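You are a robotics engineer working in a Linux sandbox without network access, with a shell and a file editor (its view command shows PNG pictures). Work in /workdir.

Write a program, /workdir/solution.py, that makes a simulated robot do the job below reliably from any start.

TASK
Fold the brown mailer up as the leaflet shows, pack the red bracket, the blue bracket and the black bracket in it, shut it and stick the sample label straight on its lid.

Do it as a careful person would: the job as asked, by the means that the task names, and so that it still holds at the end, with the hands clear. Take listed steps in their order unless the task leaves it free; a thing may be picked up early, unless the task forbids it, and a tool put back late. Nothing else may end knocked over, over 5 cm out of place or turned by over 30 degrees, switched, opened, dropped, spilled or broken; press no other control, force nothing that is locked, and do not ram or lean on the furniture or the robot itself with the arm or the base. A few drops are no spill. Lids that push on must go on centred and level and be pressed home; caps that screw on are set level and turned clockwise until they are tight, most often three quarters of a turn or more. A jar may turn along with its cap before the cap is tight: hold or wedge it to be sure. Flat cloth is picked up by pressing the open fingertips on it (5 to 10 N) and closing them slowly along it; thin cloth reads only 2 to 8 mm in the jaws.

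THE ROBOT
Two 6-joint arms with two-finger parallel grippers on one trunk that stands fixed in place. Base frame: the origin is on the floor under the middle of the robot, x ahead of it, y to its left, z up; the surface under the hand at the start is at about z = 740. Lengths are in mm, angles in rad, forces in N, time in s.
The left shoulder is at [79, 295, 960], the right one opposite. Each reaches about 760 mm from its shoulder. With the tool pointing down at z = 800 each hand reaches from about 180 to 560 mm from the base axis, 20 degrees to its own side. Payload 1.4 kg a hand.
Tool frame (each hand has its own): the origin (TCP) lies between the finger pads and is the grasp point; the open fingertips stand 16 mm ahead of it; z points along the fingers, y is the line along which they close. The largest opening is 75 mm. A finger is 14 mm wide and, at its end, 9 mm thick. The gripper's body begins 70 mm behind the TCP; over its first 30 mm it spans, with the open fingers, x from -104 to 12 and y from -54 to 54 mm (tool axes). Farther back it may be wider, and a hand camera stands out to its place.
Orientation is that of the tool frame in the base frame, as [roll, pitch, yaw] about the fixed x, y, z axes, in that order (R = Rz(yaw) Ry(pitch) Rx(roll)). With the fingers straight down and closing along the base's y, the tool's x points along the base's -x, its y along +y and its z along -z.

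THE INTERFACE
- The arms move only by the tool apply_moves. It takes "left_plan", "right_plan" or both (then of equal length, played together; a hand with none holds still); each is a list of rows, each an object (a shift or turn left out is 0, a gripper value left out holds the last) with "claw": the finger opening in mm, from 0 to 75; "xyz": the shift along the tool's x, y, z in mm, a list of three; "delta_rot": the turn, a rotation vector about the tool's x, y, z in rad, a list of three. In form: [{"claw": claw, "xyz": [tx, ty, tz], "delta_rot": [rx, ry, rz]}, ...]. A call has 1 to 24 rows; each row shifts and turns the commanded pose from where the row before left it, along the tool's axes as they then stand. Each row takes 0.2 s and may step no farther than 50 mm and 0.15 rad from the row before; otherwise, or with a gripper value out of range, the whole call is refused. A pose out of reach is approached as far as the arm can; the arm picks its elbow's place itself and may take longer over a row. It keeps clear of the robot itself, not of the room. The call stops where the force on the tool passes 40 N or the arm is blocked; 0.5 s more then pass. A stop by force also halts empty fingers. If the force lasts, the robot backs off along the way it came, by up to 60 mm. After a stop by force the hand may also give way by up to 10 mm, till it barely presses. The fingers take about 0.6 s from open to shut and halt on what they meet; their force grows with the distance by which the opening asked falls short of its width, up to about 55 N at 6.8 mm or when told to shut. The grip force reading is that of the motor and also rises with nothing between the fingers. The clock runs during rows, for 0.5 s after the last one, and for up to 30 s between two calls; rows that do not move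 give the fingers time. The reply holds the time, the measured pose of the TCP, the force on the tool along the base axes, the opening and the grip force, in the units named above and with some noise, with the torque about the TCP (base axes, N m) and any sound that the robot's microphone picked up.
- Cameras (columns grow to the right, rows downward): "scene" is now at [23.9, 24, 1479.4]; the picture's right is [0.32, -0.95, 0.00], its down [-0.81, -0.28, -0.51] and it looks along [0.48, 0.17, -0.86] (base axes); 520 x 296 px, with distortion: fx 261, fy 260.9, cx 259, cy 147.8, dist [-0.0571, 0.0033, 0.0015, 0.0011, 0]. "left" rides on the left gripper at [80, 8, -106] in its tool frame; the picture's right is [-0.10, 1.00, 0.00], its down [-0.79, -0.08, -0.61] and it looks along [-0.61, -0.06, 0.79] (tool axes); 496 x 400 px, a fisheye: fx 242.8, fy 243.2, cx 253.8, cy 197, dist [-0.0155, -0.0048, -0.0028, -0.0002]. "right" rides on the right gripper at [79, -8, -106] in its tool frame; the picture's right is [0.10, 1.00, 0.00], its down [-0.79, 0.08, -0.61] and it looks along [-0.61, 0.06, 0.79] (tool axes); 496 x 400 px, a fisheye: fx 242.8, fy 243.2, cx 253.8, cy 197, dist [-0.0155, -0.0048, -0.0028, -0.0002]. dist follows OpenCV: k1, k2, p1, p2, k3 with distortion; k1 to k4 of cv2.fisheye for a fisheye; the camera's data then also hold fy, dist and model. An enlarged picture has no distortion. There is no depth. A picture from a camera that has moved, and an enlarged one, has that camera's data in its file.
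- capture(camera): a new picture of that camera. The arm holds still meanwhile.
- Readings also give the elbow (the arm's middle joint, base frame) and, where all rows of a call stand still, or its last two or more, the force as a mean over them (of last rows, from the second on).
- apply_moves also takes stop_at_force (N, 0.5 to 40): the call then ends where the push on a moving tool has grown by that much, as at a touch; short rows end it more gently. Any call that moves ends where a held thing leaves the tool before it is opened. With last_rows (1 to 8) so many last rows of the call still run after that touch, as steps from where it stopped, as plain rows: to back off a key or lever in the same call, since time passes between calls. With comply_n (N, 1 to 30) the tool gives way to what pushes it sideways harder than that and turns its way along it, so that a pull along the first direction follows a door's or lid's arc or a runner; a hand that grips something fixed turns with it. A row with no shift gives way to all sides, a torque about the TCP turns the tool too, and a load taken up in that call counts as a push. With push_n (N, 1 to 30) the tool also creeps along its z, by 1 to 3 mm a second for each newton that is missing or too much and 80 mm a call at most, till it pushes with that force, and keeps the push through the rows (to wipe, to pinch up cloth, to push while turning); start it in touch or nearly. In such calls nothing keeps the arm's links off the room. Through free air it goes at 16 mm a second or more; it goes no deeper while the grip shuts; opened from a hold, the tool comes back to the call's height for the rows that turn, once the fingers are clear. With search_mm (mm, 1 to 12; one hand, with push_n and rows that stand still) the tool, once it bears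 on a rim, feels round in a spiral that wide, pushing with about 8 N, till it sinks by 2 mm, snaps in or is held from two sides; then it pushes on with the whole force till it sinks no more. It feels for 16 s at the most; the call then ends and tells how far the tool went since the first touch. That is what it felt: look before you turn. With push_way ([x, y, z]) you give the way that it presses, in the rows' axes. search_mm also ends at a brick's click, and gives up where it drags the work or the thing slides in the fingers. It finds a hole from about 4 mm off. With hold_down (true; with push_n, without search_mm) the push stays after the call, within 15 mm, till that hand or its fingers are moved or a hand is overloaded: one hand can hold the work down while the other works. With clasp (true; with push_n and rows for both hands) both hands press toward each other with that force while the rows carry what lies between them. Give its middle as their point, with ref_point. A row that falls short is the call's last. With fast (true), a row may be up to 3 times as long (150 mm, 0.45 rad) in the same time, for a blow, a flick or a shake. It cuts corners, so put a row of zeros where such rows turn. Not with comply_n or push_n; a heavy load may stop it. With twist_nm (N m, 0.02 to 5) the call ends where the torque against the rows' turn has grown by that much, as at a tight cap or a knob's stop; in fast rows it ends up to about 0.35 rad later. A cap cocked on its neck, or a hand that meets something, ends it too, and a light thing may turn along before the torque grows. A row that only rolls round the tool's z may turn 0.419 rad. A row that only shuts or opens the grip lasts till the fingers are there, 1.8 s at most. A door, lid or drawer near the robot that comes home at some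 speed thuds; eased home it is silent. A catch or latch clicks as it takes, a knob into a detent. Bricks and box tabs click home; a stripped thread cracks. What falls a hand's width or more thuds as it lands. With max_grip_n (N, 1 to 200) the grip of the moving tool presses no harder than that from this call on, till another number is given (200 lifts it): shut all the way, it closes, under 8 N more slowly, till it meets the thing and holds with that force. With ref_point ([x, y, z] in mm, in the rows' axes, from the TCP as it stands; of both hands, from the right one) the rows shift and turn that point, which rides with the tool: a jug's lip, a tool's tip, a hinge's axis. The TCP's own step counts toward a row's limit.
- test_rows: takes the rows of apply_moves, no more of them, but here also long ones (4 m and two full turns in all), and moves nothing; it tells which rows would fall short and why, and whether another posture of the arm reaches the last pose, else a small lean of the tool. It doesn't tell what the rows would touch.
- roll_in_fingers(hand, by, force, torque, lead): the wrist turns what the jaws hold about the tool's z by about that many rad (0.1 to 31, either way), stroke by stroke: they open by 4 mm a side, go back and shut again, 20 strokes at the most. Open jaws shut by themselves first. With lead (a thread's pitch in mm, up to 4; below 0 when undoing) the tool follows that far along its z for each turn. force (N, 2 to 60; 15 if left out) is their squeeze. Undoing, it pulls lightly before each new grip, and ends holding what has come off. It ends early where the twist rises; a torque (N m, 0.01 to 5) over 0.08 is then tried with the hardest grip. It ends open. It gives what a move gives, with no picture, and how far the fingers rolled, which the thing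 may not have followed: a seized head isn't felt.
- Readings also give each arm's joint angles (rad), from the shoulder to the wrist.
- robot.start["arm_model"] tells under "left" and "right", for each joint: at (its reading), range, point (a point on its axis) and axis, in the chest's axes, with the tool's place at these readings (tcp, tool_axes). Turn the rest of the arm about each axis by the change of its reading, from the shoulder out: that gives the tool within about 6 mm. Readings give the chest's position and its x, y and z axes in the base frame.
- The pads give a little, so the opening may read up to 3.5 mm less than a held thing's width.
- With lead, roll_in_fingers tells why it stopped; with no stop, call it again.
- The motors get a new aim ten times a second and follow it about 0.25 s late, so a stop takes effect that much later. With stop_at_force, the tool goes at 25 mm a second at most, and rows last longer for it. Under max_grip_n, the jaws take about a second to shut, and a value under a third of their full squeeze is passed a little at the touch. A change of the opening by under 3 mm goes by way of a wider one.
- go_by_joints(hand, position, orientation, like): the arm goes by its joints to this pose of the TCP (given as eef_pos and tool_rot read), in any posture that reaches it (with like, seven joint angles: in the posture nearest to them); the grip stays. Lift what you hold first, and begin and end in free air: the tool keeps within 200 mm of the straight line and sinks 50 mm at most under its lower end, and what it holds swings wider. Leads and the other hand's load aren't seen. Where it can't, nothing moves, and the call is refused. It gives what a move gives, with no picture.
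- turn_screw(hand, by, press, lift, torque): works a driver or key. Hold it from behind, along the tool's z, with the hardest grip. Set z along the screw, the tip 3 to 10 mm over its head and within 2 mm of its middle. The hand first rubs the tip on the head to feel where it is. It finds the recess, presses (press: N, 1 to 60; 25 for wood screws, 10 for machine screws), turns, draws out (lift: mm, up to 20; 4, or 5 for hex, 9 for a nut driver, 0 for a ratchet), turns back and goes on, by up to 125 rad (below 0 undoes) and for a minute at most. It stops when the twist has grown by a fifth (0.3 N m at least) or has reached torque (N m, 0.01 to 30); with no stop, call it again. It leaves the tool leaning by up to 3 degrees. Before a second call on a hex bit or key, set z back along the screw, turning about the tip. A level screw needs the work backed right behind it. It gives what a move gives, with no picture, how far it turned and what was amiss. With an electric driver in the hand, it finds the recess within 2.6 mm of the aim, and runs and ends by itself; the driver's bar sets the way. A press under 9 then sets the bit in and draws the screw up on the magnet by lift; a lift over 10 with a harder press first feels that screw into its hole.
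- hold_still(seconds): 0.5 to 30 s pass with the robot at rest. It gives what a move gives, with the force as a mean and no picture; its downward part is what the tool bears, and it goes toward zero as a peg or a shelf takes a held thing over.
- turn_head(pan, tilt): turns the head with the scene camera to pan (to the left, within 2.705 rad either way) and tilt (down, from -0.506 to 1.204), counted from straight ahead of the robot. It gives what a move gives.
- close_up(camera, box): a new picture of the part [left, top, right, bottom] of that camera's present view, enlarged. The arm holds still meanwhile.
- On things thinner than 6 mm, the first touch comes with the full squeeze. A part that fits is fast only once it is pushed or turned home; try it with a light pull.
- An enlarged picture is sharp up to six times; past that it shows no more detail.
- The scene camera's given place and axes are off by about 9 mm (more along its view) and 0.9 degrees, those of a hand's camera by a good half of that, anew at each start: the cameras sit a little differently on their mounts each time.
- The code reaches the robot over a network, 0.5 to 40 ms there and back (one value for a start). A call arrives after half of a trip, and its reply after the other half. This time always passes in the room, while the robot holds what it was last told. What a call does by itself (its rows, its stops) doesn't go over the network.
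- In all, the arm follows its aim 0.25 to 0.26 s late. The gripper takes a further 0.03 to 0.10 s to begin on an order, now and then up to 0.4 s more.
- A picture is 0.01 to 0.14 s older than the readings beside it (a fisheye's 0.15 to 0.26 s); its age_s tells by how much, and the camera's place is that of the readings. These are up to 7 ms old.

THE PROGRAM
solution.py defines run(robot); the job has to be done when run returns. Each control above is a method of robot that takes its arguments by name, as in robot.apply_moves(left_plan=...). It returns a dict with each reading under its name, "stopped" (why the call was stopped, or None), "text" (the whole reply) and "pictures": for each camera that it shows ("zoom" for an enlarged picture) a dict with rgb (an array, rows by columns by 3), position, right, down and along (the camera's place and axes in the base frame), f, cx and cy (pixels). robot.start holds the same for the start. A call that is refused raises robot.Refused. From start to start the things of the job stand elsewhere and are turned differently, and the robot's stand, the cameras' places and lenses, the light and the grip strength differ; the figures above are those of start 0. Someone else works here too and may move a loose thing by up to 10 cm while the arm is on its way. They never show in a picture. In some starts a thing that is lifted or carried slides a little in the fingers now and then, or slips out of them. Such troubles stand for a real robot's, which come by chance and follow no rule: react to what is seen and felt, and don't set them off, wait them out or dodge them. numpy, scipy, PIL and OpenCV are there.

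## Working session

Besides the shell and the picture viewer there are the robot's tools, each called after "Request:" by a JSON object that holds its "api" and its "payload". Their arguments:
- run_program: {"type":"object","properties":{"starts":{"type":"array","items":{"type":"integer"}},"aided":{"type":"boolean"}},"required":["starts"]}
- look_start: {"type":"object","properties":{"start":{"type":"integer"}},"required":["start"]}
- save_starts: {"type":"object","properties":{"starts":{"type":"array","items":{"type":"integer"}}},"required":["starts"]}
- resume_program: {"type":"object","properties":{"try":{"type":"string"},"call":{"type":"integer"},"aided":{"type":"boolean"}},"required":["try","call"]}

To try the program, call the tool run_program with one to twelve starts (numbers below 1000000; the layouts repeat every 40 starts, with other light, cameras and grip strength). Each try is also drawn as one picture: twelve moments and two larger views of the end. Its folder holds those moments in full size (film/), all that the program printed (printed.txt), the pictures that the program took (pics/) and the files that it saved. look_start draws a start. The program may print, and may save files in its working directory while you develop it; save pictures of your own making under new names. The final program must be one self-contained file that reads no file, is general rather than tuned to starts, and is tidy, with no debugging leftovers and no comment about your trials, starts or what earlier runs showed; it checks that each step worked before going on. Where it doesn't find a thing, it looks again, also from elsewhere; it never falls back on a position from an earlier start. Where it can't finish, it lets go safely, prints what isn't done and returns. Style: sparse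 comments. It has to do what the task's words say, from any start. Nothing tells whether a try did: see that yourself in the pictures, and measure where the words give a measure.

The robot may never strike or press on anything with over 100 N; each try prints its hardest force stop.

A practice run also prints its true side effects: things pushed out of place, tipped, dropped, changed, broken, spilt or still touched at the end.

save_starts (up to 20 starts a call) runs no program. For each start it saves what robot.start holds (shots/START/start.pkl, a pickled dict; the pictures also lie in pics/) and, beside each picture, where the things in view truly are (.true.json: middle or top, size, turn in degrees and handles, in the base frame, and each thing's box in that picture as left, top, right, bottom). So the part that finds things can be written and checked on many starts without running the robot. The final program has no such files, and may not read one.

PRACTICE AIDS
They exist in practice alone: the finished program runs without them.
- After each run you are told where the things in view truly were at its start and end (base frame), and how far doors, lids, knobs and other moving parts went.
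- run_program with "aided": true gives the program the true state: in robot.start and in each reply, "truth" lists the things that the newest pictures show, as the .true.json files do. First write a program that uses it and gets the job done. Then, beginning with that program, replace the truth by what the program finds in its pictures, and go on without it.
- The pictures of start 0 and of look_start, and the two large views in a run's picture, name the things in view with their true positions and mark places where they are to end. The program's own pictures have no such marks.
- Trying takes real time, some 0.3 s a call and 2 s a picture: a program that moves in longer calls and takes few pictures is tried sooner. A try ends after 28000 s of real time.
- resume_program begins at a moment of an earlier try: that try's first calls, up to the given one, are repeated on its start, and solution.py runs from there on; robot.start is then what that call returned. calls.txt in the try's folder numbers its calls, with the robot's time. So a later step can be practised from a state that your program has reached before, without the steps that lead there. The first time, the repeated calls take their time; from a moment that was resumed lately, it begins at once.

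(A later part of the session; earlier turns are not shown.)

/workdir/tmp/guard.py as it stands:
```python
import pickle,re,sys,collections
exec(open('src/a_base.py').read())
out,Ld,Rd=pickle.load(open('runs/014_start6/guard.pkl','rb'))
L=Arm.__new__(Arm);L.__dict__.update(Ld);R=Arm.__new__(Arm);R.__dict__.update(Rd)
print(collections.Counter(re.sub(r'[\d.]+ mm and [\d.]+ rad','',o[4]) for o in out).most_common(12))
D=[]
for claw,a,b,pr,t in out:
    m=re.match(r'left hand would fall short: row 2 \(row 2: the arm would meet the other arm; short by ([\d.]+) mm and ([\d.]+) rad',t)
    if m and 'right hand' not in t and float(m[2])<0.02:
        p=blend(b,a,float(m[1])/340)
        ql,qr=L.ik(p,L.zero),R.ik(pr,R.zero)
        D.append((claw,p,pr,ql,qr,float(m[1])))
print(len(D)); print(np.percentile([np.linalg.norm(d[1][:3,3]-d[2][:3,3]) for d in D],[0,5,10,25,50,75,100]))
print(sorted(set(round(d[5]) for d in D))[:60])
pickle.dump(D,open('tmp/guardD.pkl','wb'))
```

```bash
cd /workdir && cat src/d_see.py src/e_cal.py src/f_plan.py src/g_weave.py
```

```text
OUTLINE = both([
    (0, -103.3), (5.5, -104.8), (9.5, -108.8), (11, -114.3), (90.2, -114.3), (90.2, -112.5), (117.5, -110.8),
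    (142, -96.8), (142, -64), (138, -60), (142, -58.2), (151.4, -58.2), (151.4, -53.9), (213.8, -50.8),
    (213.8, -41), (216, -39.5), (216, -20), (213.8, -18.5), (213.8, 18.5), (216, 20), (216, 39.5), (213.8, 41),
    (213.8, 50.8), (151.4, 53.9), (151.4, 58.2), (142, 58.2), (138, 60), (142, 64), (142, 96.8), (117.5, 110.8),
    (90.2, 112.5), (90.2, 114.5), (92.3, 119.2), (102.6, 125.6), (114.7, 138.7), (130.8, 164.3), (130.8, 201.2),
    (82.6, 217.6), (82.6, 224.6), (77.1, 224.6), (77.1, 253), (76.1, 260.7), (72.2, 268.4), (64.7, 274.5),
    (54.5, 277)])


def edge_points(poly, step=5.0, shortest=7.0):
    """Points along a counter-clockwise outline, and the outward normals there."""
    points, normals = [], []
    for a, b in zip(poly, np.roll(poly, -1, 0)):
        length = np.linalg.norm(b - a)
        if length >= shortest:
            t = (b - a) / length
            count = max(1, int(length / step))
            for s in 2 + (length - 4) * (np.arange(count) + 0.5) / count:
                points.append([*(a + t * s), 0])
                normals.append([t[1], -t[0], 0])
    return np.array(points), np.array(normals)


# ---------------------------------------------------------------- seeing

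class View:
    """A picture, its camera's believed pose, and how like card or bench each pixel is."""

    def __init__(self, pic, cam, tone):
        self.pic, self.cam = pic, cam
        f = np.log(pic["rgb"].astype(np.float32) + 4)
        self.red = f[..., 0] - f[..., 1] - tone[0]
        self.blue = f[..., 2] - f[..., 1] - tone[1]
        self.light = pic["rgb"].mean(-1, dtype=np.float32) / tone[2]
        self.card = (self.red - 1.5 * self.blue) / 0.5
        self.green = 1 - (self.red + 0.583 * self.blue) / 0.292

    def px(self, points):
        return project(self.pic, self.cam, points)


def bench_tone(pic):
    rgb = cv2.blur(pic["rgb"].astype(np.float32), (3, 3))
    f = np.log(rgb + 4)
    u, v = f[..., 0] - f[..., 1], f[..., 2] - f[..., 1]
    ok = (rgb[..., 1] > 70) & (u < -0.08) & (u > -0.6) & (v < 0) & (v > -0.45) & (u + v < -0.24)
    return np.median(u[ok]), np.median(v[ok]), np.median(rgb[ok].mean(-1))


def plan_grid(z, cell, xs=(100, 900), ys=(-600, 700)):
    gx, gy = np.meshgrid(np.arange(*xs, cell), np.arange(*ys, cell), indexing="ij")
    return np.stack([gx, gy, np.full(gx.shape, z)], -1)


def find_blank(view):
    """Rough pose of the flat blank in a scene view, and how well it fits (0 to 1)."""
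    cell, half = 4.0, 62
    grid = plan_grid(TABLE + CARD, cell)
    uv = view.px(grid)
    light = np.nan_to_num(sample(view.light, uv))
    card = np.nan_to_num(sample(view.card, uv))
    is_card = (card > 0.55) & (card < 1.7) & (light > 0.55)
    is_bench = (np.nan_to_num(sample(view.green, uv)) > 0.55) & (light > 0.5)
    vote = is_card.astype(np.float32) - is_bench
    middle, best = vec(0, 70), (-np.inf,)
    for yaw in rad(np.arange(0, 360, 3)):
        poly = (OUTLINE - middle) @ rot(Z * yaw)[:2, :2].T / cell + half
        inside = cv2.fillPoly(np.zeros((2 * half + 1,) * 2, np.uint8), [np.rint(poly[:, ::-1]).astype(np.int32)], 1)
        ring = cv2.dilate(inside, np.ones((9, 9), np.uint8)) - inside
        kernel = inside.astype(np.float32) - ring
        score = cv2.filter2D(vote, -1, kernel, borderType=cv2.BORDER_CONSTANT) / np.abs(kernel).sum()
        k = np.unravel_index(score.argmax(), score.shape)
        if score[k] > best[0]:
            best = score[k], grid[k], yaw
    score, p, yaw = best
    return flat(p[0], p[1], yaw) @ frame(p=(0, -middle[1], 0)), score


def card_edges(view, uv, normal, reach):
    """How far along each normal the card gives way to the bench, or nan."""
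    s = np.arange(-reach - 3, reach + 3.1, 0.5)
    line = uv[:, None] + s[:, None] * normal[:, None]
    red, card = sample(view.red, line), sample(view.card, line)
    green, light = sample(view.green, line), sample(view.light, line)
    inner, outer = slice(0, -13), slice(13, None)
    middle = (red[:, inner] + red[:, outer]) / 2
    here, ahead = red[:, 6:-7], red[:, 7:-6]
    ok = ((here > middle) & (ahead <= middle) & (card[:, inner] > 0.6) & (green[:, outer] > 0.6)
          & (light[:, inner] > 0.45) & (light[:, outer] > 0.45))
    where = np.where(ok, s[6:-7] + 0.5 * (here - middle) / np.maximum(here - ahead, 1e-6), np.inf)
    found = where[np.arange(len(uv)), np.abs(where).argmin(1)]
    return np.where(np.isfinite(found), found, np.nan)


def image_normals(view, cam, points, tangents, outward):
    uv = project(view.pic, cam, points)
    t = unit(project(view.pic, cam, points + tangents) - uv + 1e-9)
    n = np.c_[t[:, 1], -t[:, 0]]
    return uv, n * np.sign(((project(view.pic, cam, points + outward) - uv) * n).sum(1))[:, None]


def sight_blank(view, blank, reaches=(24, 14, 7, 4, 3)):
    """Matches the flat blank's outline: its points, their outward normals, their pixels and the normals there."""
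    points, outward = edge_points(OUTLINE)
    start = inv(blank) @ view.cam
    facing = ((start[:3, 3] - points) * outward).sum(1) > 0
    points[:, 2] = np.where(facing, MID, CARD)
    x = np.zeros(6)
    for reach in reaches:
        uv, n = image_normals(view, start @ nudge(x), points, np.cross(Z, outward), outward)
        d = card_edges(view, uv, n, reach)
        ok = np.isfinite(d)
        if ok.sum() < 60:
            return None
        seen = uv[ok] + n[ok] * d[ok, None]

        def misfit(x):
            off = ((project(view.pic, start @ nudge(x), points[ok]) - seen) * n[ok]).sum(1)
            return np.r_[off, x[:3] / 40, x[3:] / 0.2]

        fit = least_squares(misfit, x, loss="soft_l1", f_scale=reach / 8, x_scale=[1, 1, 1, .004, .004, .004])
        x = fit.x
    if np.median(np.abs(fit.fun)) > 0.9:
        return None
    return {"points": points[ok], "seen": seen, "normal": n[ok], "cam": start @ nudge(x), "pic": view.pic}


def find_tip(pic, light, guess):
    """The topmost point of the dark finger near a guessed pixel."""
    u0, v0 = int(guess[0]) - 24, int(guess[1]) - 24
    patch = cv2.resize(light[v0:v0 + 64, u0:u0 + 48], None, fx=4, fy=4, interpolation=cv2.INTER_CUBIC)
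    level = (np.percentile(patch, 8) + np.median(patch[:64])) / 2
    _, parts = cv2.connectedComponents((patch < level).astype(np.uint8))
    roots = parts[-1][parts[-1] > 0]
    if not len(roots):
        return None
    v, u = np.nonzero(parts == np.bincount(roots).argmax())
    top = v <= v.min() + 4
    if v.min() == 0 or np.ptp(u[top]) > 28:
        return None
    return vec(u0 + (u[top].mean() + 0.5) / 4 - 0.5, v0 + v.min() / 4 - 0.5)


# ---------------------------------------------------------------- calibration against the flat blank

TIPS = np.array([[6.2, -39.0, 16.0], [6.2, 39.0, 16.0]])
EYE_SPREAD = vec(4, 4, 8, .008, .008, .008, .01, 1, 1)


def survey_poses(arm, eye, blank, count):
    """Well spread postures from which the hand's camera sees the blank."""
    target = at(blank, (0, 50, 0))
    bearing = np.arctan2(*(target - arm.points[0])[1::-1])
    found = []
    for roll in rad(np.arange(-100, 101, 25)):
        for pitch in rad([-10, 10, 30, 50]):
            for lean in rad([-25, 0, 25]):
                for aside in (-0.25, 0.25):
                    r = rot(Z * bearing) @ rot(-Y * pitch) @ rot(X * lean) @ rot(Z * roll) @ DOWN
                    ray = r @ eye.nominal[:3, :3] @ unit([aside, -0.3, 1])
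                    if ray[2] > -0.55:
                        continue
                    place = target + ray * 265 / ray[2] - r @ eye.nominal[:3, 3]
                    pose = frame(r, place)
                    wrist = at(pose, (-44, 0, -150))
                    if not (880 < place[2] < 1000 and -60 < arm.side * wrist[1] + 150 < 540 and place[0] < 560):
                        continue
                    q = arm.solve(pose)
                    if arm.margin(q) > 0.12:
                        found.append((pose, q))
    chosen = []
    while found and len(chosen) < count:
        apart = [min([np.linalg.norm((q - c) * [2, 1.5, 1.5, 1.5, 1.5, 0.7]) for _, c in chosen], default=-abs(q[5]))
                 for _, q in found]
        chosen.append(found.pop(int(np.argmax(apart))))
    return [pose for pose, q in sorted(chosen, key=lambda c: c[1][5])]


def survey(rig, hand, blank, count):
    sights, lights = [], []
    for pose in survey_poses(rig[hand], rig.eyes[hand], blank, count):
        try:
            rig.jump(hand, pose)
        except rig.robot.Refused:
            continue
        rig.call("hold_still", seconds=0.6)
        view = rig.look(hand)
        sight = sight_blank(view, blank)
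        if sight:
            sights.append(dict(sight, pic=view.raw, camera=hand, q=rig[hand].q.copy()))
        lights.append(view.light)
    if lights:
        eye = rig.eyes[hand]
        light = np.percentile(lights, 70, axis=0).astype(np.float32)
        eye.tips = [find_tip(eye.pic, light, project(eye.pic, eye.nominal, tip)) for tip in TIPS]
    return sights


def adjust(rig, placings):
    """Fits joints, cameras and the blank's poses to all sights. placings: [(rough blank pose, sights)]."""
    spread, index = [], {}

    def add(key, values):
        index[key] = slice(len(spread), len(spread) + len(values))
        spread.extend(values)

    terms = []
    for name in rig.eyes:
        add(name, EYE_SPREAD * (1.5 if name == "scene" else 1))
        add((name, "edge"), [0.7])
    for hand in HANDS:
        add((hand, "joints"), [.015, .008, .008, .03, .035, .04, 4, 4, 3, .01, .015])

    def edge_term(k, blank, sight, key):
        name = sight["camera"]
        eye = rig.eyes[name]
        sag = None if name == "scene" else rig[name].sag(sight["q"])

        def term(x):
            if name == "scene":
                base = camera_pose(sight["pic"])
            else:
                base = rig[name].truly(sight["q"] + x[index[key]], x[index[name, "joints"]], sag) @ eye.nominal
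            error, (dx, dy, dyaw) = x[index[name]], x[index[k]]
            uv = project(eye.corrected(sight["pic"], error), base @ nudge(error),
                         at(blank @ flat(dx, dy, dyaw, 0), sight["points"]))
            return (((uv - sight["seen"]) * sight["normal"]).sum(1) + x[index[name, "edge"]]) / 0.6

        return term, [name, (name, "edge"), k] + ([] if name == "scene" else [(name, "joints"), key])

    def tip_term(hand, tip, seen):
        eye = rig.eyes[hand]

        def term(x):
            error = x[index[hand]]
            return (project(eye.corrected(eye.pic, error), eye.nominal @ nudge(error), tip) - seen) / 0.5

        return term, [hand]

    for k, (blank, sights) in enumerate(placings):
        add(k, [50, 50, 0.2])
        for j, sight in enumerate(sights):
            if sight["camera"] != "scene":
                add((k, j), [0.001] * 3 + [0.0015] * 3)
            terms.append(edge_term(k, blank, sight, (k, j)))
    for hand in HANDS:
        terms += [tip_term(hand, tip, seen) for tip, seen in zip(TIPS, rig.eyes[hand].tips) if seen is not None]

    spread = np.array(spread)
    x, basis = np.zeros(len(spread)), np.diag(spread) * 1e-5
    for tolerance in (np.inf, np.inf, 8, 4, 2, 1, 1, 1):
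        normal, pull = np.eye(len(x)), x / spread
        for term, keys in terms:
            cols = np.concatenate([np.arange(len(x))[index[key]] for key in keys])
            r = term(x)
            jac = np.array([term(x + basis[c]) - r for c in cols]) / 1e-5
            weighted = jac / (1 + (r / (tolerance * (1 if len(keys) > 1 else 3))) ** 2)
            normal[np.ix_(cols, cols)] += weighted @ jac.T
            pull[cols] += weighted @ r
        x = x - np.linalg.solve(normal, pull) * spread
    for name, eye in rig.eyes.items():
        eye.error = x[index[name]]
    for hand in HANDS:
        rig[hand].error = x[index[hand, "joints"]]
    misfit = max(np.median(np.abs(term(x))) for term, keys in terms if len(keys) > 1)
    return [blank @ flat(*x[index[k]], 0) for k, (blank, _) in enumerate(placings)], misfit


def zoom_box(rig, points, pad=6):
    """The part of the scene picture that holds these points."""
    eye = rig.eyes["scene"]
    uv = project(eye.corrected(eye.pic), camera_pose(eye.pic) @ nudge(eye.error), points)
    return np.r_[np.maximum(uv.min(0) - pad, 0), np.minimum(uv.max(0) + pad, (519, 295))]


def sight_from_head(rig, blank):
    view = rig.look("scene", zoom_box(rig, at(blank, np.c_[OUTLINE, 0 * OUTLINE[:, 0]]), 12))
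    sight = sight_blank(view, blank)
    return [dict(sight, pic=view.raw, camera="scene")] if sight else []


def park(rig, hand):
    rig.jump(hand, frame(rot(Z * -0.0) @ DOWN, (270, rig[hand].side * 370, 1010)))


# ---------------------------------------------------------------- keeping clear

# Balls (x, y, z, radius) that stand for the hand, the two wrist links and the forearm.
BALLS = [np.array(b, float) for b in (
    [(-6, -3, -77, 19), (-66, 6, -68, 11), (-98, -35, -100, 8), (-100, 35, -98, 6), (-50, -35, -97, 9),
     (-44, 39, -99, 9), (-18, -54, -113, 6), (-12, 35, -97, 8), (-44, 4, -146, 34), (91, 0, -124, 10), (39, 2, -124, 4)],
    [(-2, 0, 2, 38), (66, 0, -9, 39)],
    [(0, -28, 13, 35), (2, 31, 12, 33), (68, 0, 83, 37), (-29, 0, 37, 9)],
    [(-53, 0, 0, 32), (-121, 0, 0, 29)])]
RADII = np.concatenate(BALLS)[:, 3]


def balls(arm, poses):
    """Where an arm's balls are for a stack of tool poses."""
    q = arm.ik(poses)
    bearing, pitch, fore = -arm.side * q[..., 0], q[..., 1:4].sum(-1), q[..., 1:3].sum(-1) - np.arctan2(60, 245)
    out = np.stack([np.cos(bearing), np.sin(bearing), 0 * bearing], -1)
    pivot = np.cross(Z, out)
    link = np.sin(pitch)[..., None] * out + np.cos(pitch)[..., None] * Z
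    along = np.sin(fore)[..., None] * out + np.cos(fore)[..., None] * Z
    swing = np.cross(link, pivot)
    x, y, z, p = np.moveaxis(poses[..., :3, :], -1, 0)
    wrist = p + WRIST[0] * x + WRIST[2] * z
    frames = [(p, x, y, z), (wrist, swing, np.cross(z, swing), z),
              (wrist - 74 * link, swing, pivot, link), (wrist - 74 * link, along, pivot, np.cross(along, pivot))]
    return np.concatenate([o[..., None, :] + b[:, :3] @ np.stack(axes, -2) for b, (o, *axes) in zip(BALLS, frames)], -2)


def apart(a, b):
    """The least gap between each of the arm postures a and all of the postures b."""
    b, radii = b.reshape(-1, 3), np.tile(RADII, b.size // 3 // len(RADII))
    squares = (a * a).sum(-1)[..., None] + (b * b).sum(-1) - 2 * a @ b.T
    return ((np.sqrt(np.maximum(squares, 0)) - radii).min(-1) - RADII).min(-1)


def slack(arm, poses):
    """How far the joints stay from their limits, in rad, for a stack of poses."""
    q = arm.solve(poses)
    return np.minimum(arm.margin(q), np.nan_to_num(2.5 - q[..., 2], nan=-1))


def other(hand):
    return HANDS[hand == "left"]


def lifted(arm, pose, height):
    """Joints for a posture that high above a pose, drawn in toward the shoulder as far as need be."""
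    inward = unit((arm.points[0] - pose[:3, 3]) * (1, 1, 0))
    q = arm.solve(np.array([shifted(pose, Z * height + inward * s) for s in np.arange(0, 200, 10)]))
    q = q[np.argmax(q[:, 2] > 0.6)]
    return np.clip(q, arm.limits[:, 0] + 0.05, arm.limits[:, 1] - 0.05)


def between(arm, stations, step=30.0):
    """Tool poses along straight joint motions."""
    poses = []
    for a, b in zip(stations, stations[1:]):
        count = int(np.ceil(max(np.abs((b - a) * (450, 450, 350, 280, 280, 280)).max() / step,
                                *np.divide(gap(arm.fk(a), arm.fk(b)), (step, 0.11)), 1)))
        poses += [arm.truly(a + (b - a) * s) for s in np.arange(1, count + 1) / count]
    return poses


def travel(rig, hand, goal, claw, cloud):
    """Takes a hand through free air, over what is in its way."""
    arm, mate = rig[hand], rig[other(hand)]
    corners, others = hand_corners(max(claw, arm.claw)), balls(mate, mate.pose)
    best = None
    for up, down in ((0, 0), (50, 50), (110, 50), (50, 110), (110, 110), (170, 170), (240, 240)):
        stations = [arm.solve(arm.aim), lifted(arm, arm.aim, up), lifted(arm, goal, down), arm.solve(goal)]
        poses = between(arm, stations if up else stations[::3])
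        gaps = np.array([min(room(p, max(claw, arm.claw), cloud), room(p, claw, cloud),
                             at(p, corners)[:, 2].min() - TABLE) for p in poses])
        gaps = np.minimum(gaps, apart(balls(arm, np.array(poses)), others))
        ends = np.minimum(np.arange(len(poses)) + 1, np.arange(len(poses))[::-1])
        score = (gaps - np.minimum(ends * 6, 25)).min()
        if best is None or score > best[0]:
            best = score, poses
        if score > 0:
            break
    rig.move(step=45, turn=0.14, rest=1, **{hand: [(p, claw) for p in best[1]]})
    rig.settle(hand)


# ---------------------------------------------------------------- choosing how to hold the hand

def turns(v):
    return Rotation.from_rotvec(v.reshape(-1, 3)).as_matrix().reshape(v.shape[:-1] + (3, 3))


def attitudes(cameras, towards, tilts):
    c, a, t = rad([(c, a, t) for c in cameras for t in tilts for a in (towards if t else [0])]).T
    return turns(np.c_[np.sin(a), -np.cos(a), 0 * a] * t[:, None]) @ turns((c - np.pi)[:, None] * Z) @ DOWN


ATTITUDES = attitudes(range(0, 360, 18), range(0, 360, 20), (0, 12, 23, 33, 43))


def stack(r, p):
    t = np.zeros(np.broadcast_shapes(r.shape[:-2], np.shape(p)[:-1]) + (4, 4))
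    t[..., :3, :3], t[..., :3, 3], t[..., 3, 3] = r, p, 1
    return t


def backed(poses, distance):
    return poses @ frame(p=(0, 0, -distance))


def standing(r, claw, point, push=None):
    """Poses with the fingertips' lowest corner at the point's height, and around it or, along push, up to it."""
    tips = vec(*[(x, s * (claw / 2 + y), 16) for x in (-6, 8) for y in (0, 9) for s in (-1, 1)]) @ r.swapaxes(-1, -2)
    middle = tips.mean(-2)
    p = point - middle * (1, 1, 0) - Z * tips[..., 2].min(-1)[..., None]
    if push is not None:
        p = p - push * ((tips - middle[..., None, :]) @ push).max(-1)[..., None]
    return stack(r, p)


def rooms(poses, claw, cloud):
    """How far the fingers, and the rest of the hand, stay from a cloud at each of the poses."""
    points = ((cloud - poses[:, None, :3, 3]) @ poses[:, :3, :3]).astype(np.float32)
    body = np.min([b.distance(points).min(-1) for b in BODY], 0)
    points[..., 1] = np.abs(points[..., 1]) - claw / 2
    return np.min([b.distance(points).min(-1) for b in FINGER], 0), body


def leeway(rig, hand, poses, claw, cloud, touched=None, mate=None):
    """The least room, in mm, that each pose leaves to all that limits it. The fingers may meet `touched`."""
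    arm = rig[hand]
    free = slack(arm, poses) * 150
    corners = hand_corners(claw)
    corners = corners[corners[:, 2] < -20]
    free = np.minimum(free, (poses[:, 2, :3] @ corners.T).min(1) + poses[:, 2, 3] - TABLE)
    k = np.flatnonzero(free > -5)
    if not len(k):
        return free
    b = balls(arm, poses[k])
    trunk = np.linalg.norm(np.maximum(b[..., ::2] - (156, 840), 0), axis=-1)
    found = [(np.minimum(trunk, b[..., 0] - 105) - RADII).min(1)]
    cloud = cloud[np.linalg.norm(cloud - poses[k, :3, 3].mean(0), axis=1) < 420]
    if len(cloud):
        found += rooms(poses[k], claw, cloud)
        found.append((np.linalg.norm(b[:, 11:, None] - cloud[::4], axis=-1).min(-1) - RADII[11:]).min(1))
    if touched is not None:
        fingers, body = rooms(poses[k], claw, touched)
        found += [12 + 4 * np.minimum(fingers, 0) + 99 * (fingers > 0), body]
    if mate is not None:
        found.append(apart(b, mate) - 4)
    free[k] = np.minimum(free[k], np.min(found, 0))
    return free


def weave(arm, options, frees, extra=0, enough=16):
    """Picks one pose of each stack, for the most room and the least turning. Gives the poses and the least room."""
    total, trail, before = None, [], None
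    for poses, free in zip(options, frees):
        cost = np.maximum(enough - free, 0) ** 2 / 16 + extra
        keep = np.argsort(cost)[:260]
        q = np.nan_to_num(arm.ik(poses[keep]), nan=9)
        if total is None:
            total, came = cost[keep], None
        else:
            ways = total[:, None] + 8 * ((before[:, None] - q) ** 2 * (4, 2, 2, 2, 2, 1)).sum(-1)
            total, came = ways.min(0) + cost[keep], ways.argmin(0)
        trail.append((keep, came))
        before = q
    k, picks = total.argmin(), []
    for keep, came in trail[::-1]:
        picks.insert(0, keep[k])
        k = None if came is None else came[k]
    return [poses[k] for poses, k in zip(options, picks)], min(free[k] for free, k in zip(frees, picks))


def posture(arm):
    """An arm's balls where it is and where it is told to be."""
    return balls(arm, np.array([arm.pose, arm.truly(arm.ik(arm.command))]))
```

```bash
cd /workdir && cat exp/dev.py exp/lib.py exp/guard.py exp/off.py build.py; for f in e3 e20 e21 e22 e26 e27 e28 e30 e31; do echo "### $f"; cat exp/$f.py; done
```

```text
import pickle, base64, zlib
np.set_printoptions(suppress=True,linewidth=200,precision=2)
def save_state(rig,name,**extra):
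    d={'arms':{h:a.__dict__ for h,a in rig.arms.items()},'eyes':{h:a.__dict__ for h,a in rig.eyes.items()},'extra':extra,'calls':getattr(rig,'ncalls',0)}
    pickle.dump(d,open(name+'.state','wb')); print('STATE',name,'call',d['calls'])
def load_state(robot):
    d=pickle.loads(zlib.decompress(base64.b64decode(STATE)))
    g=Rig.__new__(Rig); g.robot=robot; g.last=robot.start; g.arms={}; g.eyes={}; g.ncalls=d['calls']
    for h,v in d['arms'].items(): g.arms[h]=Arm.__new__(Arm); g.arms[h].__dict__.update(v); 'bias' in v or (setattr(g.arms[h],'bias',np.zeros(6)),g.arms[h].forget())
    for h,v in d['eyes'].items(): g.eyes[h]=Eye.__new__(Eye); g.eyes[h].__dict__.update(v)
    return g,d['extra']
_call=Rig.call
def _counted(self,name,**a):
    self.ncalls=getattr(self,'ncalls',0)+1
    r=_call(self,name,**a)
    odd=[l for l in r['text'].split('\n') if not l.startswith(('clock','left_','right_','chest','head pan','taken','stops so far')) and 'joints allow' not in l and 'times; it has' not in l]
    if odd or r['stopped']: print('  [%d]'%self.ncalls,r['stopped'],odd)
    if 'truth' in r: self.truth=r['truth']
    return r
Rig.call=_counted
def angles(g):
    out={}
    for t in getattr(g,'truth',[]):
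        if 'now' in t: out[''.join(w[0] for w in t['name'].split()[2:])]=t['now']
        if t['name']=='brown mailer': out['box']=(t['centre'],t['yaw'],t['tilt'])
    return out
def show(g,tag='',cam='scene',B=None,pts=None):
    if B is not None and cam=='scene':
        p=at(B,np.array([[x,y,z] for x in(-220,220) for y in(-130,230) for z in (0,60)]) if pts is None else pts)
        g.look('scene',zoom_box(g,p))
    else: g.look(cam)
    print(tag,'#%d'%g.ncalls,' '.join('%s=%s'%kv for kv in angles(g).items() if kv[0]=='box' or abs(kv[1])>0.5))
def rel(g,h,B,tip=None):
    return at(inv(B)@g[h].pose,TIP if tip is None else tip), B[:3,:3].T@g[h].force
NAMES={'front wall':'front','back wall':'back','lid':'lid','tuck':'tuck','tuck flap':'tuck','lid tuck':'tuck'}
for _s in SIDES: NAMES.update({_s+' outer wall':_s+' outer',_s+' wall top':_s+' top',_s+' inner wall':_s+' inner',_s+' front ear':_s+' front ear',_s+' back ear':_s+' back ear',_s+' lid wing':_s+' wing'})
def truth_box(g,box,cams=('scene',),off=None):
    """box updated from the truth of fresh pictures"""
    ang=dict(box.angles); pose=box.pose; tilt=0
    for c in cams:
        g.look(c); piv={}
        for t in g.truth:
            n=t['name'].replace('brown mailer ','')
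            if 'now' in t and n in NAMES: ang[NAMES[n]]=t['now']; piv[NAMES[n]]=t
            elif 'now' in t and 'mailer' in t['name']: print('??',n)
            if t['name']=='brown mailer':
                o=getattr(g,'off',vec(2,1,0.4)) if off is None else off
                pose=flat(t['centre'][0]+o[0],t['centre'][1]+o[1],rad(t['yaw']+o[2])); tilt=t['tilt']; z=t['centre'][2]
    b=Box(pose,ang); b.tilt=tilt
    return b
def brief(b):
    sh=lambda n:''.join(w[0] for w in n.split()) if ' ' in n else n
    return '(%.0f %.0f %.0f t%d) '%(*b.pose[:2,3],np.degrees(yaw_of(b.pose)),getattr(b,'tilt',0))+' '.join('%s=%.0f'%(sh(k),v) for k,v in b.angles.items() if abs(v)>1.5)
def tips(claw):
    return np.array([(x,s*(claw/2+y),16) for x in(-6,8) for y in(0,9) for s in(-1,1)],float)
def foot(R,claw,point,push=None):
    """pose whose lowest tip corner is at point's height, and whose leading tip face (along push) is at point"""
    t=tips(claw)@R.T
    p=np.array(point,float)-t.mean(0)*(1,1,0)-Z*t[:,2].min()
    if push is not None:
        c=t-t.mean(0); p=p-push*(c@push).max()
    return frame(R,p)
class Dev:
    def __init__(s,robot):
        s.g,s.e=load_state(robot); s.box=Box(s.e['box'],s.e.get('angles'))
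    def st(s,tag,cams=('scene',),h='left'):
        g=s.g; s.box=truth_box(g,s.box,cams); A=g[h]
        print(' %-7s#%d'%(tag,g.ncalls),at(inv(s.box.pose)@A.pose,TIP).round(),'w%.0f g%.0f'%(A.width,g.last[h+'_grip_force']),brief(s.box))
    def save(s,name,**k): save_state(s.g,name,box=s.box.pose,angles=s.box.angles,**k)
    def pin(s,h,xy,tilt=20,press=18,claw=75,cam=180,toward=0,z=CARD):
        g=s.g; p=at(s.box.pose,(*xy,z)); b=np.degrees(np.arctan2(*(p-g[h].points[0])[1::-1]))
        R=attitude(b+cam,b+toward,tilt); P=foot(R,claw,p)
        g.move(rest=1,**{h:[(shifted(P,Z*120),claw),shifted(P,Z*12)]}); g.settle(h); g.move(step=4,rest=1,**{h:[P,(P,claw,-press*Z)]})
        print('pin',g[h].force,(g[h].pose[:3,3]-P[:3,3]).round(1),np.degrees(gap(g[h].pose,P)[1]).round(1)); return P
def press(g,h,P,box,claw=50,force=18):
    travel(g,h,shifted(P,Z*15),claw,box.cloud()); g.move(step=4,rest=1,**{h:[P,(P,claw,-force*Z)]})
def felt(A):
    "force the tips exert, from the joints' yield"
    J=np.array([A.torques(A.q,e) for e in np.eye(3)]).T; tau=(A.ik(A.command)+A.bias-A.q)/SOFT
    w=1/(DRAG/SOFT); return np.linalg.lstsq(J*w[:,None],tau*w,rcond=None)[0]
def pitched(p,lift=0): return frame(p=(0,0,lift))@hinge(vec(0,-WALL_Y,0),X,rad(p))
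def back_off(p,d): return p@frame(p=(0,0,-d))
def unpin(g,h):
    A=g[h]; g.move(**{h:[(A.aim,A.claw,0*Z),shifted(A.aim,Z*30)]})
def home(g,h,cloud):
    travel(g,h,frame(DOWN,(270,g[h].side*370,1010)),g[h].claw,cloud)
def zoom(g,box,top=200):
    g.look('scene',zoom_box(g,at(box.pose,np.array([[x,y,z] for x in(-215,215) for y in(-120,130) for z in (0,top)]))))

def tell(box,poses):
    for p in poses:
        p=inv(box.pose)@p; u=p[:3,2]
        print('   tip',at(p,TIP).round(),'tilt %.0f lean %.0f cam %.0f'%(np.degrees(np.arccos(-u[2])),np.degrees(np.arctan2(-u[1],-u[0])),np.degrees(np.arctan2(p[1,0],p[0,0]))))
LEVEL=np.concatenate([attitudes((a,a+180),[a],(8,18,26,34,42)) for a in range(0,360,15)])
def plan_pin(g,h,box,side,claw=36,states=None):
    s=SIDES[side]; spots=[(-s*x,y,CARD) for x in (30,45,58,70) for y in (-20,-5,10)]
    P=np.concatenate([box.pose@standing(LEVEL,claw,vec(*p)) for p in spots])
    tip=at(inv(box.pose),(P@vec([1,claw/2+5,16,1],[1,-claw/2-5,16,1]).T).transpose(0,2,1)[...,:3])
    P=P[(np.abs(tip[...,0]).max(1)<84)&(np.abs(tip[...,1]).max(1)<46)]
    cloud=np.concatenate([b.raised() for b in states or [box]])
    free=np.minimum(leeway(g,h,P,claw,cloud),leeway(g,h,backed(P,40),claw,cloud)); P,free=P[free>-5],free[free>-5]
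    if not len(P): return None,-9
    away=(-s*at(inv(box.pose),balls(g[h],P))[...,0]-RADII).min(1)
    k=np.argmax(np.minimum(free,14)*3+np.minimum(away,45)*0.5); return P[k],free[k]
def plan_ear(g,h,box,name,mate,last=150):
    opts,frees,pushes=[],[],[]; rest=box.raised([name]); a0=box.angles[name]
    for a in [a0,a0]+[a for a in (30,60,90,115,135) if a>a0+10]+[last]:
        b=box.bent({name:a}); F=b.frame(name); push=unit(F[:3,2]*(1,1,0)); lever=np.interp(a,(0,60),(43,39))
        p=at(F,(lever,0,-MID)); p[2]=box.pose[2,3]+np.interp(a,(100,135),(12,6))
        P=standing(ATTITUDES,0,p-push*(8 if not opts else 0),push); own=b.cloud([name]); high=own[:,2]>p[2]+30
        cloud=np.r_[rest,own[high]+push*4]
        free=leeway(g,h,P,0,cloud,own,mate)
        if not opts or a==last: free=np.minimum(free,leeway(g,h,backed(P,50),0,cloud,own,mate))
        opts.append(P); frees.append(free); pushes.append(push)
    poses,room=weave(g[h],opts,frees,(1+ATTITUDES[:,2,2])*4)
    return poses,pushes,room
def jaws(box,s,x1,z1,claw,lean,y=-15,front=25):
    "pose with the leading finger's inner tip edge (its lowest end) at x1,z1"
    R=rot(Y*s*rad(lean))@rot(X*rad(front))@attitude(-90); d=np.sign(R[0,1])*-s
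    return box.pose@tip_at(R,vec(s*x1,y,z1),vec(8,d*claw/2,16))
def jaws2(box,s,x,z,claw,lean,y=-15,front=25):
    "pose with the trailing finger's inner tip edge (its lowest end) at x,z"
    R=rot(X*rad(front))@rot(Y*s*rad(lean))@attitude(-90); d=np.sign(R[0,1])*s
    return box.pose@tip_at(R,vec(s*x,y,z),vec(8,d*claw/2,16))
def clear(g,l,r):
    return float(apart(balls(g['left'],l[None]),balls(g['right'],r[None]))[0])
# offline: exec(open('exp/off.py').read()); g,e=offline('runs/008_start6/cal.state')
import glob,base64,zlib,types
for _p in sorted(glob.glob('/workdir/src/[a-y]_*.py'))+['/workdir/exp/dev.py','/workdir/exp/guard.py']: exec(open(_p).read())
def offline(path):
    global STATE
    STATE=base64.b64encode(zlib.compress(open(path,'rb').read()))
    return load_state(types.SimpleNamespace(start={}))
def reachmap(A,poses,rs=range(260,621,30),yaws=range(-180,180,15),m=0.05):
    """poses in box frame (z from table). rows r of box centre, cols yaw relative to radial"""
    P=np.array(poses); print('     '+''.join('%-4d'%y if y%45==0 else '' if y%45==15 else '  ' for y in yaws))
    for r in rs:
        T=np.array([flat(60+r,A.side*300,rad(y)) for y in yaws])
        q=A.ik(T[:,None]@P); mg=A.margin(q); mg=np.where(q[...,2]>2.45,-1,mg).min(1)
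        print('%4d '%r+''.join('# ' if v>m else '. ' for v in mg))
def audit(steps,held=()):
    for b,p,c in steps:
        rest=[n for n in PANELS if n not in held]
        d={n:min(room(p,c,b.cloud([n]),n not in held),99) for n in PANELS}
        w=min(d,key=d.get); u=-p[:3,2]
        print('  tilt %3.0f az %4.0f cam %4.0f tip %s floor %4.0f body %4.0f  %s %.0f'%(np.degrees(np.arccos(u[2])),np.degrees(np.arctan2(-u[1],-u[0])),np.degrees(np.arctan2(p[1,0],p[0,0])),at(p,TIP).round(),at(p,hand_corners(c))[:,2].min(),at(p,hand_corners(c)[48:])[:,2].min(),w,d[w]))
import sys,glob,base64,zlib
parts=sorted(glob.glob('src/[a-y]_*.py'))
s=''.join(open(p).read() for p in parts)
for extra in sys.argv[1:]:
    if extra.endswith('.state'): s+='\nSTATE=%r\n'%base64.b64encode(zlib.compress(open(extra,'rb').read())).decode()
    else: s+='\n\n'+open(extra).read()
open('solution.py','w').write(s)
compile(s,'solution.py','exec')
### e3
def run(robot):
    g=Rig(robot)
    for h in HANDS: park(g,h)
    B,sc=find_blank(g.look('scene')); print(B[:2,3],np.degrees(yaw_of(B)),sc)
    S=sight_from_head(g,B)
    for h in HANDS:
        S+=survey(g,h,B,9); park(g,h)
        print(h,len(S),g.eyes[h].tips)
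    pickle.dump((B,S,robot.start,{h:g.eyes[h].tips for h in HANDS}),open('sights.pkl','wb'))
    (B,),mis=adjust(g,[(B,S)])
    print(B[:2,3],np.degrees(yaw_of(B)),mis)
    for h in HANDS: print(h,g[h].error)
    for h,e in g.eyes.items(): print(h,e.error*[1,1,1,57,57,57,100,1,1])
    save_state(g,'cal',box=B)
### e20
def run(robot):
    g,e=load_state(robot); box=Box(e['box']); A=g['left']
    name='front'; L=57.7
    def st(tag,look=False):
        nonlocal box
        T=inv(H)@A.pose
        print('  %-7s'%tag,'A',at(T,(1,sgn*(A.width/2+9),16))[::2],'B',at(T,(1,-sgn*A.width/2,16))[::2],A.width,g.last['left_grip_force'],(H[:3,:3].T@A.force)[::2],end=' ')
        if look:
            box=truth_box(g,box,['left']); print(brief(box), 'hinge %.1f'%at(inv(H),box.crease(name)[:3,3])[0],end='')
        print()
    def go(way,**o): return g.play({'left':[(A.order(p),c) for p,c in way]},**o)
    for stage in range(2):
        H=box.crease(name)@frame(p=(0,-30,0)); out=np.degrees(yaw_of(H))
        R0=attitude(out-90); sgn=-np.sign((H[:3,:3].T@R0[:,1])[0])
        def P(psi,press,w,D): return tip_at(rot(H[:3,1]*-rad(psi))@R0,at(H,(-D,0,MID-press)),vec(1,sgn*(w/2+9),16))
        phi0=box.angles[name]; press=52; D=22
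        edge=lambda p,D: vec(D+L*np.cos(p)+1.5*np.sin(p),L*np.sin(p)-1.5*np.cos(p)-1.5)
        top=max(p for p in range(0,56,2) if A.reaches(P(p,0,70,D)) and A.reaches(P(p,press,70,D)))
        print('stage',stage,'phi0',phi0,'top',top)
        lean=-2 if phi0<5 else 0
        e0=edge(rad(phi0),D); w0=e0[0]-9; s=max(e0[1],0); wo=min(75,w0+8)
        g.move(left=[(P(lean,-60,wo,D),wo),P(lean,-10,wo,D)]); g.move(step=5,left=P(lean,press,wo,D),rest=1); st('down')
        claw=w0-5; g.grip(left=claw,rest=1); st('shut',True)
        last=lean
        for psi1 in range(6,top+1,4):
            if g.last['left_grip_force']<10 : claw=min(claw,A.width-4); g.grip(left=claw); st('step')
            way=[(P(psi,press+psi/3,A.width+4,D),claw) for psi in np.linspace(last,psi1,3)[1:]]; last=psi1
            go(way+way[-1:]); st('roll %d'%psi1,True)
            if box.angles[name]<psi1-3: break
        g.call('hold_still',seconds=6); st('held',True)
        psi=psi1
        go([(P(psi,p,A.width+4,D),claw) for p in (40,20)])
        g.grip(left=75,rest=1); g.move(left=[P(psi,-15,75,D),P(psi/2,-50,75,D)]); st('free',True)
        save_state(g,'a%d'%stage,box=box.pose,angles=box.angles)
### e21
def run(robot):
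    g,e=load_state(robot); box=Box(e['box'],e.get('angles')); A=g['left']
    name='front'; L=57.7
    def st(tag,look=False):
        nonlocal box
        T=inv(H)@A.pose
        print('  %-7s'%tag,'A',at(T,(1,sgn*(A.width/2+9),16))[::2],'B',at(T,(1,-sgn*A.width/2,16))[::2],A.width,g.last['left_grip_force'],(H[:3,:3].T@A.force)[::2],end=' ')
        if look:
            box=truth_box(g,box,['left']); print(brief(box), 'hinge %.1f'%at(inv(H),box.crease(name)[:3,3])[0],end='')
        print()
    def go(way,**o): return g.play({'left':[(A.order(p),c) for p,c in way]},**o)
    for stage in range(4):
        H=box.crease(name)@frame(p=(0,-30,0)); out=np.degrees(yaw_of(H))
        R0=attitude(out-90); sgn=-np.sign((H[:3,:3].T@R0[:,1])[0])
        def P(psi,press,w,D): return tip_at(rot(H[:3,1]*-rad(psi))@R0,at(H,(-D,0,MID-press)),vec(1,sgn*(w/2+9),16))
        phi0=box.angles[name]; press=40; D=22
        edge=lambda p,D: vec(D+L*np.cos(p)+1.5*np.sin(p),L*np.sin(p)-1.5*np.cos(p)-1.5)
        top=max(p for p in range(0,56,2) if A.reaches(P(p,0,70,D)) and A.reaches(P(p,press,70,D)))
        print('stage',stage,'phi0',phi0,'top',top)
        lean=-1 if phi0<5 else 3
        e0=edge(rad(phi0),D); w0=e0[0]-9; s=max(e0[1],0); wo=min(75,w0+8)
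        g.move(left=[(P(lean,-60,wo,D),wo),P(lean,-10,wo,D)]); g.move(step=5,left=P(lean,press,wo,D),rest=1); st('down')
        if phi0>22:
            for w in (w0-6,w0-14,w0-24):
                go([(P(lean,press*.8,w+2,D),w)]*2); st('clamp',True)
                if g.last['left_grip_force']>8: break
            else:
                for w in (28,18,10): go([(P(0,press*.5,w,D-3),w)]*2)
                go([(P(0,0,3,12),0)]*3); st('clamped',True)
                save_state(g,'clamped',box=box.pose,angles=box.angles); return
            w0=A.width+4
        claw=w0-5; g.grip(left=claw,rest=1); st('shut',True)
        last=lean
        for psi1 in range(6,top+1,4):
            if g.last['left_grip_force']<8 : claw=min(claw,A.width-4); g.grip(left=claw); st('step')
            way=[(P(psi,press+psi/3,A.width+4,D),claw) for psi in np.linspace(last,psi1,3)[1:]]; last=psi1
            go(way+way[-1:]); st('roll %d'%psi1,True)
            if box.angles[name]<psi1-3: break
        g.call('hold_still',seconds=6); st('held',True)
        psi=psi1
        go([(P(psi,p,A.width+4,D),claw) for p in (20,)])
        g.grip(left=75,rest=1); g.move(left=[P(psi,-15,75,D),P(psi/2,-50,75,D)]); st('free',True)
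        save_state(g,'a%d'%stage,box=box.pose,angles=box.angles)
### e22
def run(robot):
    g,e=load_state(robot); box=Box(e['box'],e.get('angles')); A=g['left']
    name='front'; L=57.7
    def st(tag,cams=('left',)):
        nonlocal box
        box=truth_box(g,box,cams); print('  %-7s'%tag,A.width,g.last['left_grip_force'],A.force,gap(A.pose,A.aim)[0].round(1),brief(box))
    st('start')
    H=box.crease(name)@frame(p=(0,-25,0)); out=np.degrees(yaw_of(H))
    R0=attitude(out-90); sgn=-np.sign((H[:3,:3].T@R0[:,1])[0])
    RR=lambda t: rot(H[:3,1]*rad(t))@R0
    def P(t,x,z,w): return tip_at(RR(t),at(H,(x,0,z-MID)),vec(1,-sgn*w/2,16))
    t=35; w=26; phi=rad(box.angles[name]); ex,ez=L*np.cos(phi),L*np.sin(phi)
    z=9*np.sin(rad(t))+1; x=ex-(ez-z)*np.tan(rad(t))
    g.move(left=[(P(10,x+25,70,w),w),P(t,x+25,50,w),P(t,x+18,z+8,w)]); g.move(step=4,left=[P(t,x+12,z,w),P(t,x,z,w)],rest=1); st('under')
    def G(phi,depth,press=0):
        return shifted(tip_at(RR(90-phi),at(H,(L-depth)*vec(np.cos(rad(phi)),0,np.sin(rad(phi))))),-press*Z)
    g.move(step=4,left=(G(90-t,16),0),rest=2); st('shut')
    g.move(step=4,turn=0.08,left=[G(p,16,2) for p in (65,75,90)],rest=1); st('90')
    g.grip(left=12,rest=1); g.move(step=5,left=G(90,30)); g.grip(left=0,rest=1); st('regrip')
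    hold=inv(box.pose)@A.pose
    target=flat(420,120,rad(-24))
    g.move(step=12,turn=0.08,left=target@hold,rest=1); st('carried',('left','scene'))
    save_state(g,'carried',box=box.pose,angles=box.angles,hold=hold)
    print(hold)
### e26
def run(robot):
    d=Dev(robot); g=d.g; A=g['left']; L=57.7; d.st('start')
    H=d.box.crease('front')@frame(p=(0,-50,0)); out=np.degrees(yaw_of(H))
    R=rot(H[:3,1]*rad(15))@attitude(out-90,out+90,28); push=-H[:3,0]
    P=lambda x,z: foot(R,0,at(H,(x,0,z-MID)),push)
    g.move(left=[shifted(A.aim,Z*60),(P(L+10,80),0)])
    Pn=best_pin(g,'right',d.box,[d.box.bent({'front':a}) for a in (20,90,150)],[P(L,0),P(0,40),P(-35,20)],[(20,25),(35,25),(50,25),(65,25)])
    press(g,'right',Pn,d.box); d.st('pinned')
    g.move(left=[P(L+10,10)],rest=1); g.settle('left'); g.move(step=4,left=[P(L+6,3),P(L-4,3)],rest=1)
    for x,z,f,fz in((48,12,3,-2),(38,25,4,-2),(25,34,5,-2),(10,42,6,-1),(-5,42,7,0),(-18,38,7,2),(-28,30,6,6),(-35,20,4,10)):
        print(round(clear(g,P(x,z),g['right'].pose)),end='')
        g.move(step=3,left=(P(x,z),0,f*push-Z*fz),rest=3); F=A.force@H[:3,:3]; d.st('%d,%d'%(x,z),['left']); print('      ',F,felt(A)@H[:3,:3])
    for k in range(3): g.call('hold_still',seconds=3); print(A.force@H[:3,:3],felt(A)@H[:3,:3])
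    d.st('held',['left'])
    g.move(left=[P(-35,40),P(0,80),P(0,120)]); d.st('free',['left','scene']); d.save('front')
### e27
def run(robot):
    d=Dev(robot); g=d.g; L,R=g['left'],g['right']
    unpin(g,'right'); home(g,'right',d.box.cloud()); d.st('start')
    B=flat(460,200,rad(-125)); heel=lambda a: hinge(vec(-213.8,50.8,0),unit([0.4,0.92,0]),-rad(a)); H=B@heel(15)
    G=gripping(d.box,'front',(30,-25),0,1); hold=inv(d.box.pose)@G; print(slack(L,(H@hold)[None]))
    travel(g,'left',back_off(G,50),30,d.box.cloud()); g.move(step=8,left=G,rest=1); g.grip(left=0,rest=1); d.st('grip')
    g.move(step=10,turn=0.06,left=[blend(d.box.pose,B,0.3)@heel(1)@hold,B@heel(2)@hold,H@hold],rest=1); d.st('lifted',('left','scene')); zoom(g,d.box)
    b=Box(H,d.box.angles); print([ (t['name'],t['centre']) for t in g.truth if 'back' in t['name']], at(b.frame('right back ear'),(26,0,0)),at(b.frame('back'),(29,0,0)))
    E=gripping(b.bent({'right back ear':12}),'right back ear',(22,22),35); print('floor',at(E,hand_corners(60))[:,2].min())
    travel(g,'right',back_off(E,60),60,b.cloud()); g.look('right'); g.move(step=8,right=E,rest=1); g.look('right'); g.grip(right=0,rest=1); d.st('ear',('right','scene'),'right')
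    if R.width<1: return
    g.grip(left=30,rest=1); g.move(left=back_off(L.aim,60)); home(g,'left',b.cloud()); d.st('free',('right','scene'),'right'); zoom(g,d.box)
    d.save('earheld',B=B)
    for th,p in ((0,25),(30,25),(60,22),(90,15),(115,10),(130,9),(140,8)):
        b=Box(B@pitched(p),{'back':th}); g.move(step=8,turn=0.06,right=gripping(b,'right back ear',(22,22),35),rest=1); d.st('%d'%th,('scene',),'right'); print(R.force,R.q)
    zoom(g,d.box)
### e28
def run(robot):
    d=Dev(robot); g=d.g; L,R=g['left'],g['right']; B=d.e['B']
    E=lambda th,p,B=B: gripping(Box(B@pitched(p),{'back':th}),'right back ear',(22,22),35)
    g.move(step=8,turn=0.06,right=[E(*k) for k in ((0,25),(30,25),(60,22),(90,15),(115,10),(130,9),(140,8))],rest=1); d.st('140',h='right')
    for th,p in ((146,6),(152,5)):
        print('floor',at(E(th,p),hand_corners(3))[:,2].min()-TABLE,slack(R,E(th,p)[None]))
        g.move(step=8,turn=0.06,right=E(th,p),rest=1); d.st('%d'%th,h='right'); print(R.force)
    g.call('hold_still',seconds=10); d.st('held',h='right'); zoom(g,d.box)
    W=flat(430,170,rad(-112))
    g.move(step=8,turn=0.06,right=[E(130,9),E(100,12),E(88,8),E(88,6,W),E(88,3,W)],rest=1); d.st('back',h='right'); print('floor',at(R.aim,hand_corners(3))[:,2].min()-TABLE)
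    g.grip(right=24,rest=1); g.move(right=back_off(R.aim,50)); home(g,'right',d.box.cloud()); d.st('free',h='right'); zoom(g,d.box); d.save('walls')
### e30
def run(robot):
    d=Dev(robot); g=d.g; side='right'; o=other(side); A=g[side]
    g.jump('right',A.aim)
    Pn,f=plan_pin(g,o,d.box,side); press(g,o,Pn,d.box,36,16); d.st('pinned',h=o)
    for n in (' back ear',' front ear'):
        name=side+n; poses,pushes,r=plan_ear(g,side,d.box,name,posture(g[o])); print(name,r); tell(d.box,poses[1::2])
        travel(g,side,backed(poses[0],50),0,d.box.raised()); g.move(step=8,rest=1,**{side:poses[0]}); g.settle(side)
        for k,(p,u) in enumerate(zip(poses[1:],pushes[1:])):
            g.move(step=6,turn=0.07,rest=1,**{side:(p,0,u*min(0.5+0.3*k,2))})
            if k%2==0: d.st('s%d'%k,(side,),side)
        g.call('hold_still',seconds=8); d.st('held',(side,'scene'),side)
        g.move(step=8,**{side:[(poses[-3],0,0*Z),backed(poses[-3],60)]}); d.st('free',(side,'scene'),side)
    zoom(g,d.box); d.save('ears')
### e31
def run(robot):
    d=Dev(robot); g=d.g; side='right'; s=SIDES[side]; A=g[side]; box=d.box; inward=-s*box.pose[:3,0]
    way=[(232,0,0,3,25,0,2),(222,0,0,3,25,3,2),(220,16,0,3,25,3.5,0),(215,31,0,3,25,3,0),(208,46,0,3,25,2.5,0),(199,59,0,3,25,2,0),(188,70,0,3,25,1.5,0),(176,79,0,3,25,1.5,0),
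         (168,82,0,5,25,1.5,0),(166,72,0,10,22,2,1),(166,58,0,18,20,2,1),(162,44,0,30,17,2,1),(150,34,0,42,15,2,0),(135,32,0,48,15,2,0),(118,37,0,48,15,3,0),(101,41,0,48,15,3,0),
         (98,42,25,48,15,3,0),(97,42,45,48,15,3,1),(97,42,45,25,22,3,3),(97,36,42,8,25,2,3),(97,25,30,0,25,0,3),(97,20,18,0,25,0,2)]
    P=[jaws2(box,s,x,z,c,l,-5 if x>170 else -15,fr) for x,z,c,l,fr,f,fz in way]
    cloud=box.raised()
    travel(g,side,shifted(P[0],Z*20),0,cloud)
    for k,(p,w) in enumerate(zip(P,way)):
        if g.move(step=5,turn=0.07,rest=1,**{side:(p,w[2],inward*w[5]-Z*w[6])}): return
        if k>7: d.st('%d,%d'%w[:2],(side,),side); print('      err',((A.pose[:3,3]-p[:3,3])@box.pose[:3,:3]).round())
        if k==15: d.save('up')
    g.grip(rest=2,**{side:0}); d.st('clamp',(side,'scene'),side); d.save('clamp')
    g.grip(rest=2,**{side:30}); d.st('open',(side,'scene'),side)
```

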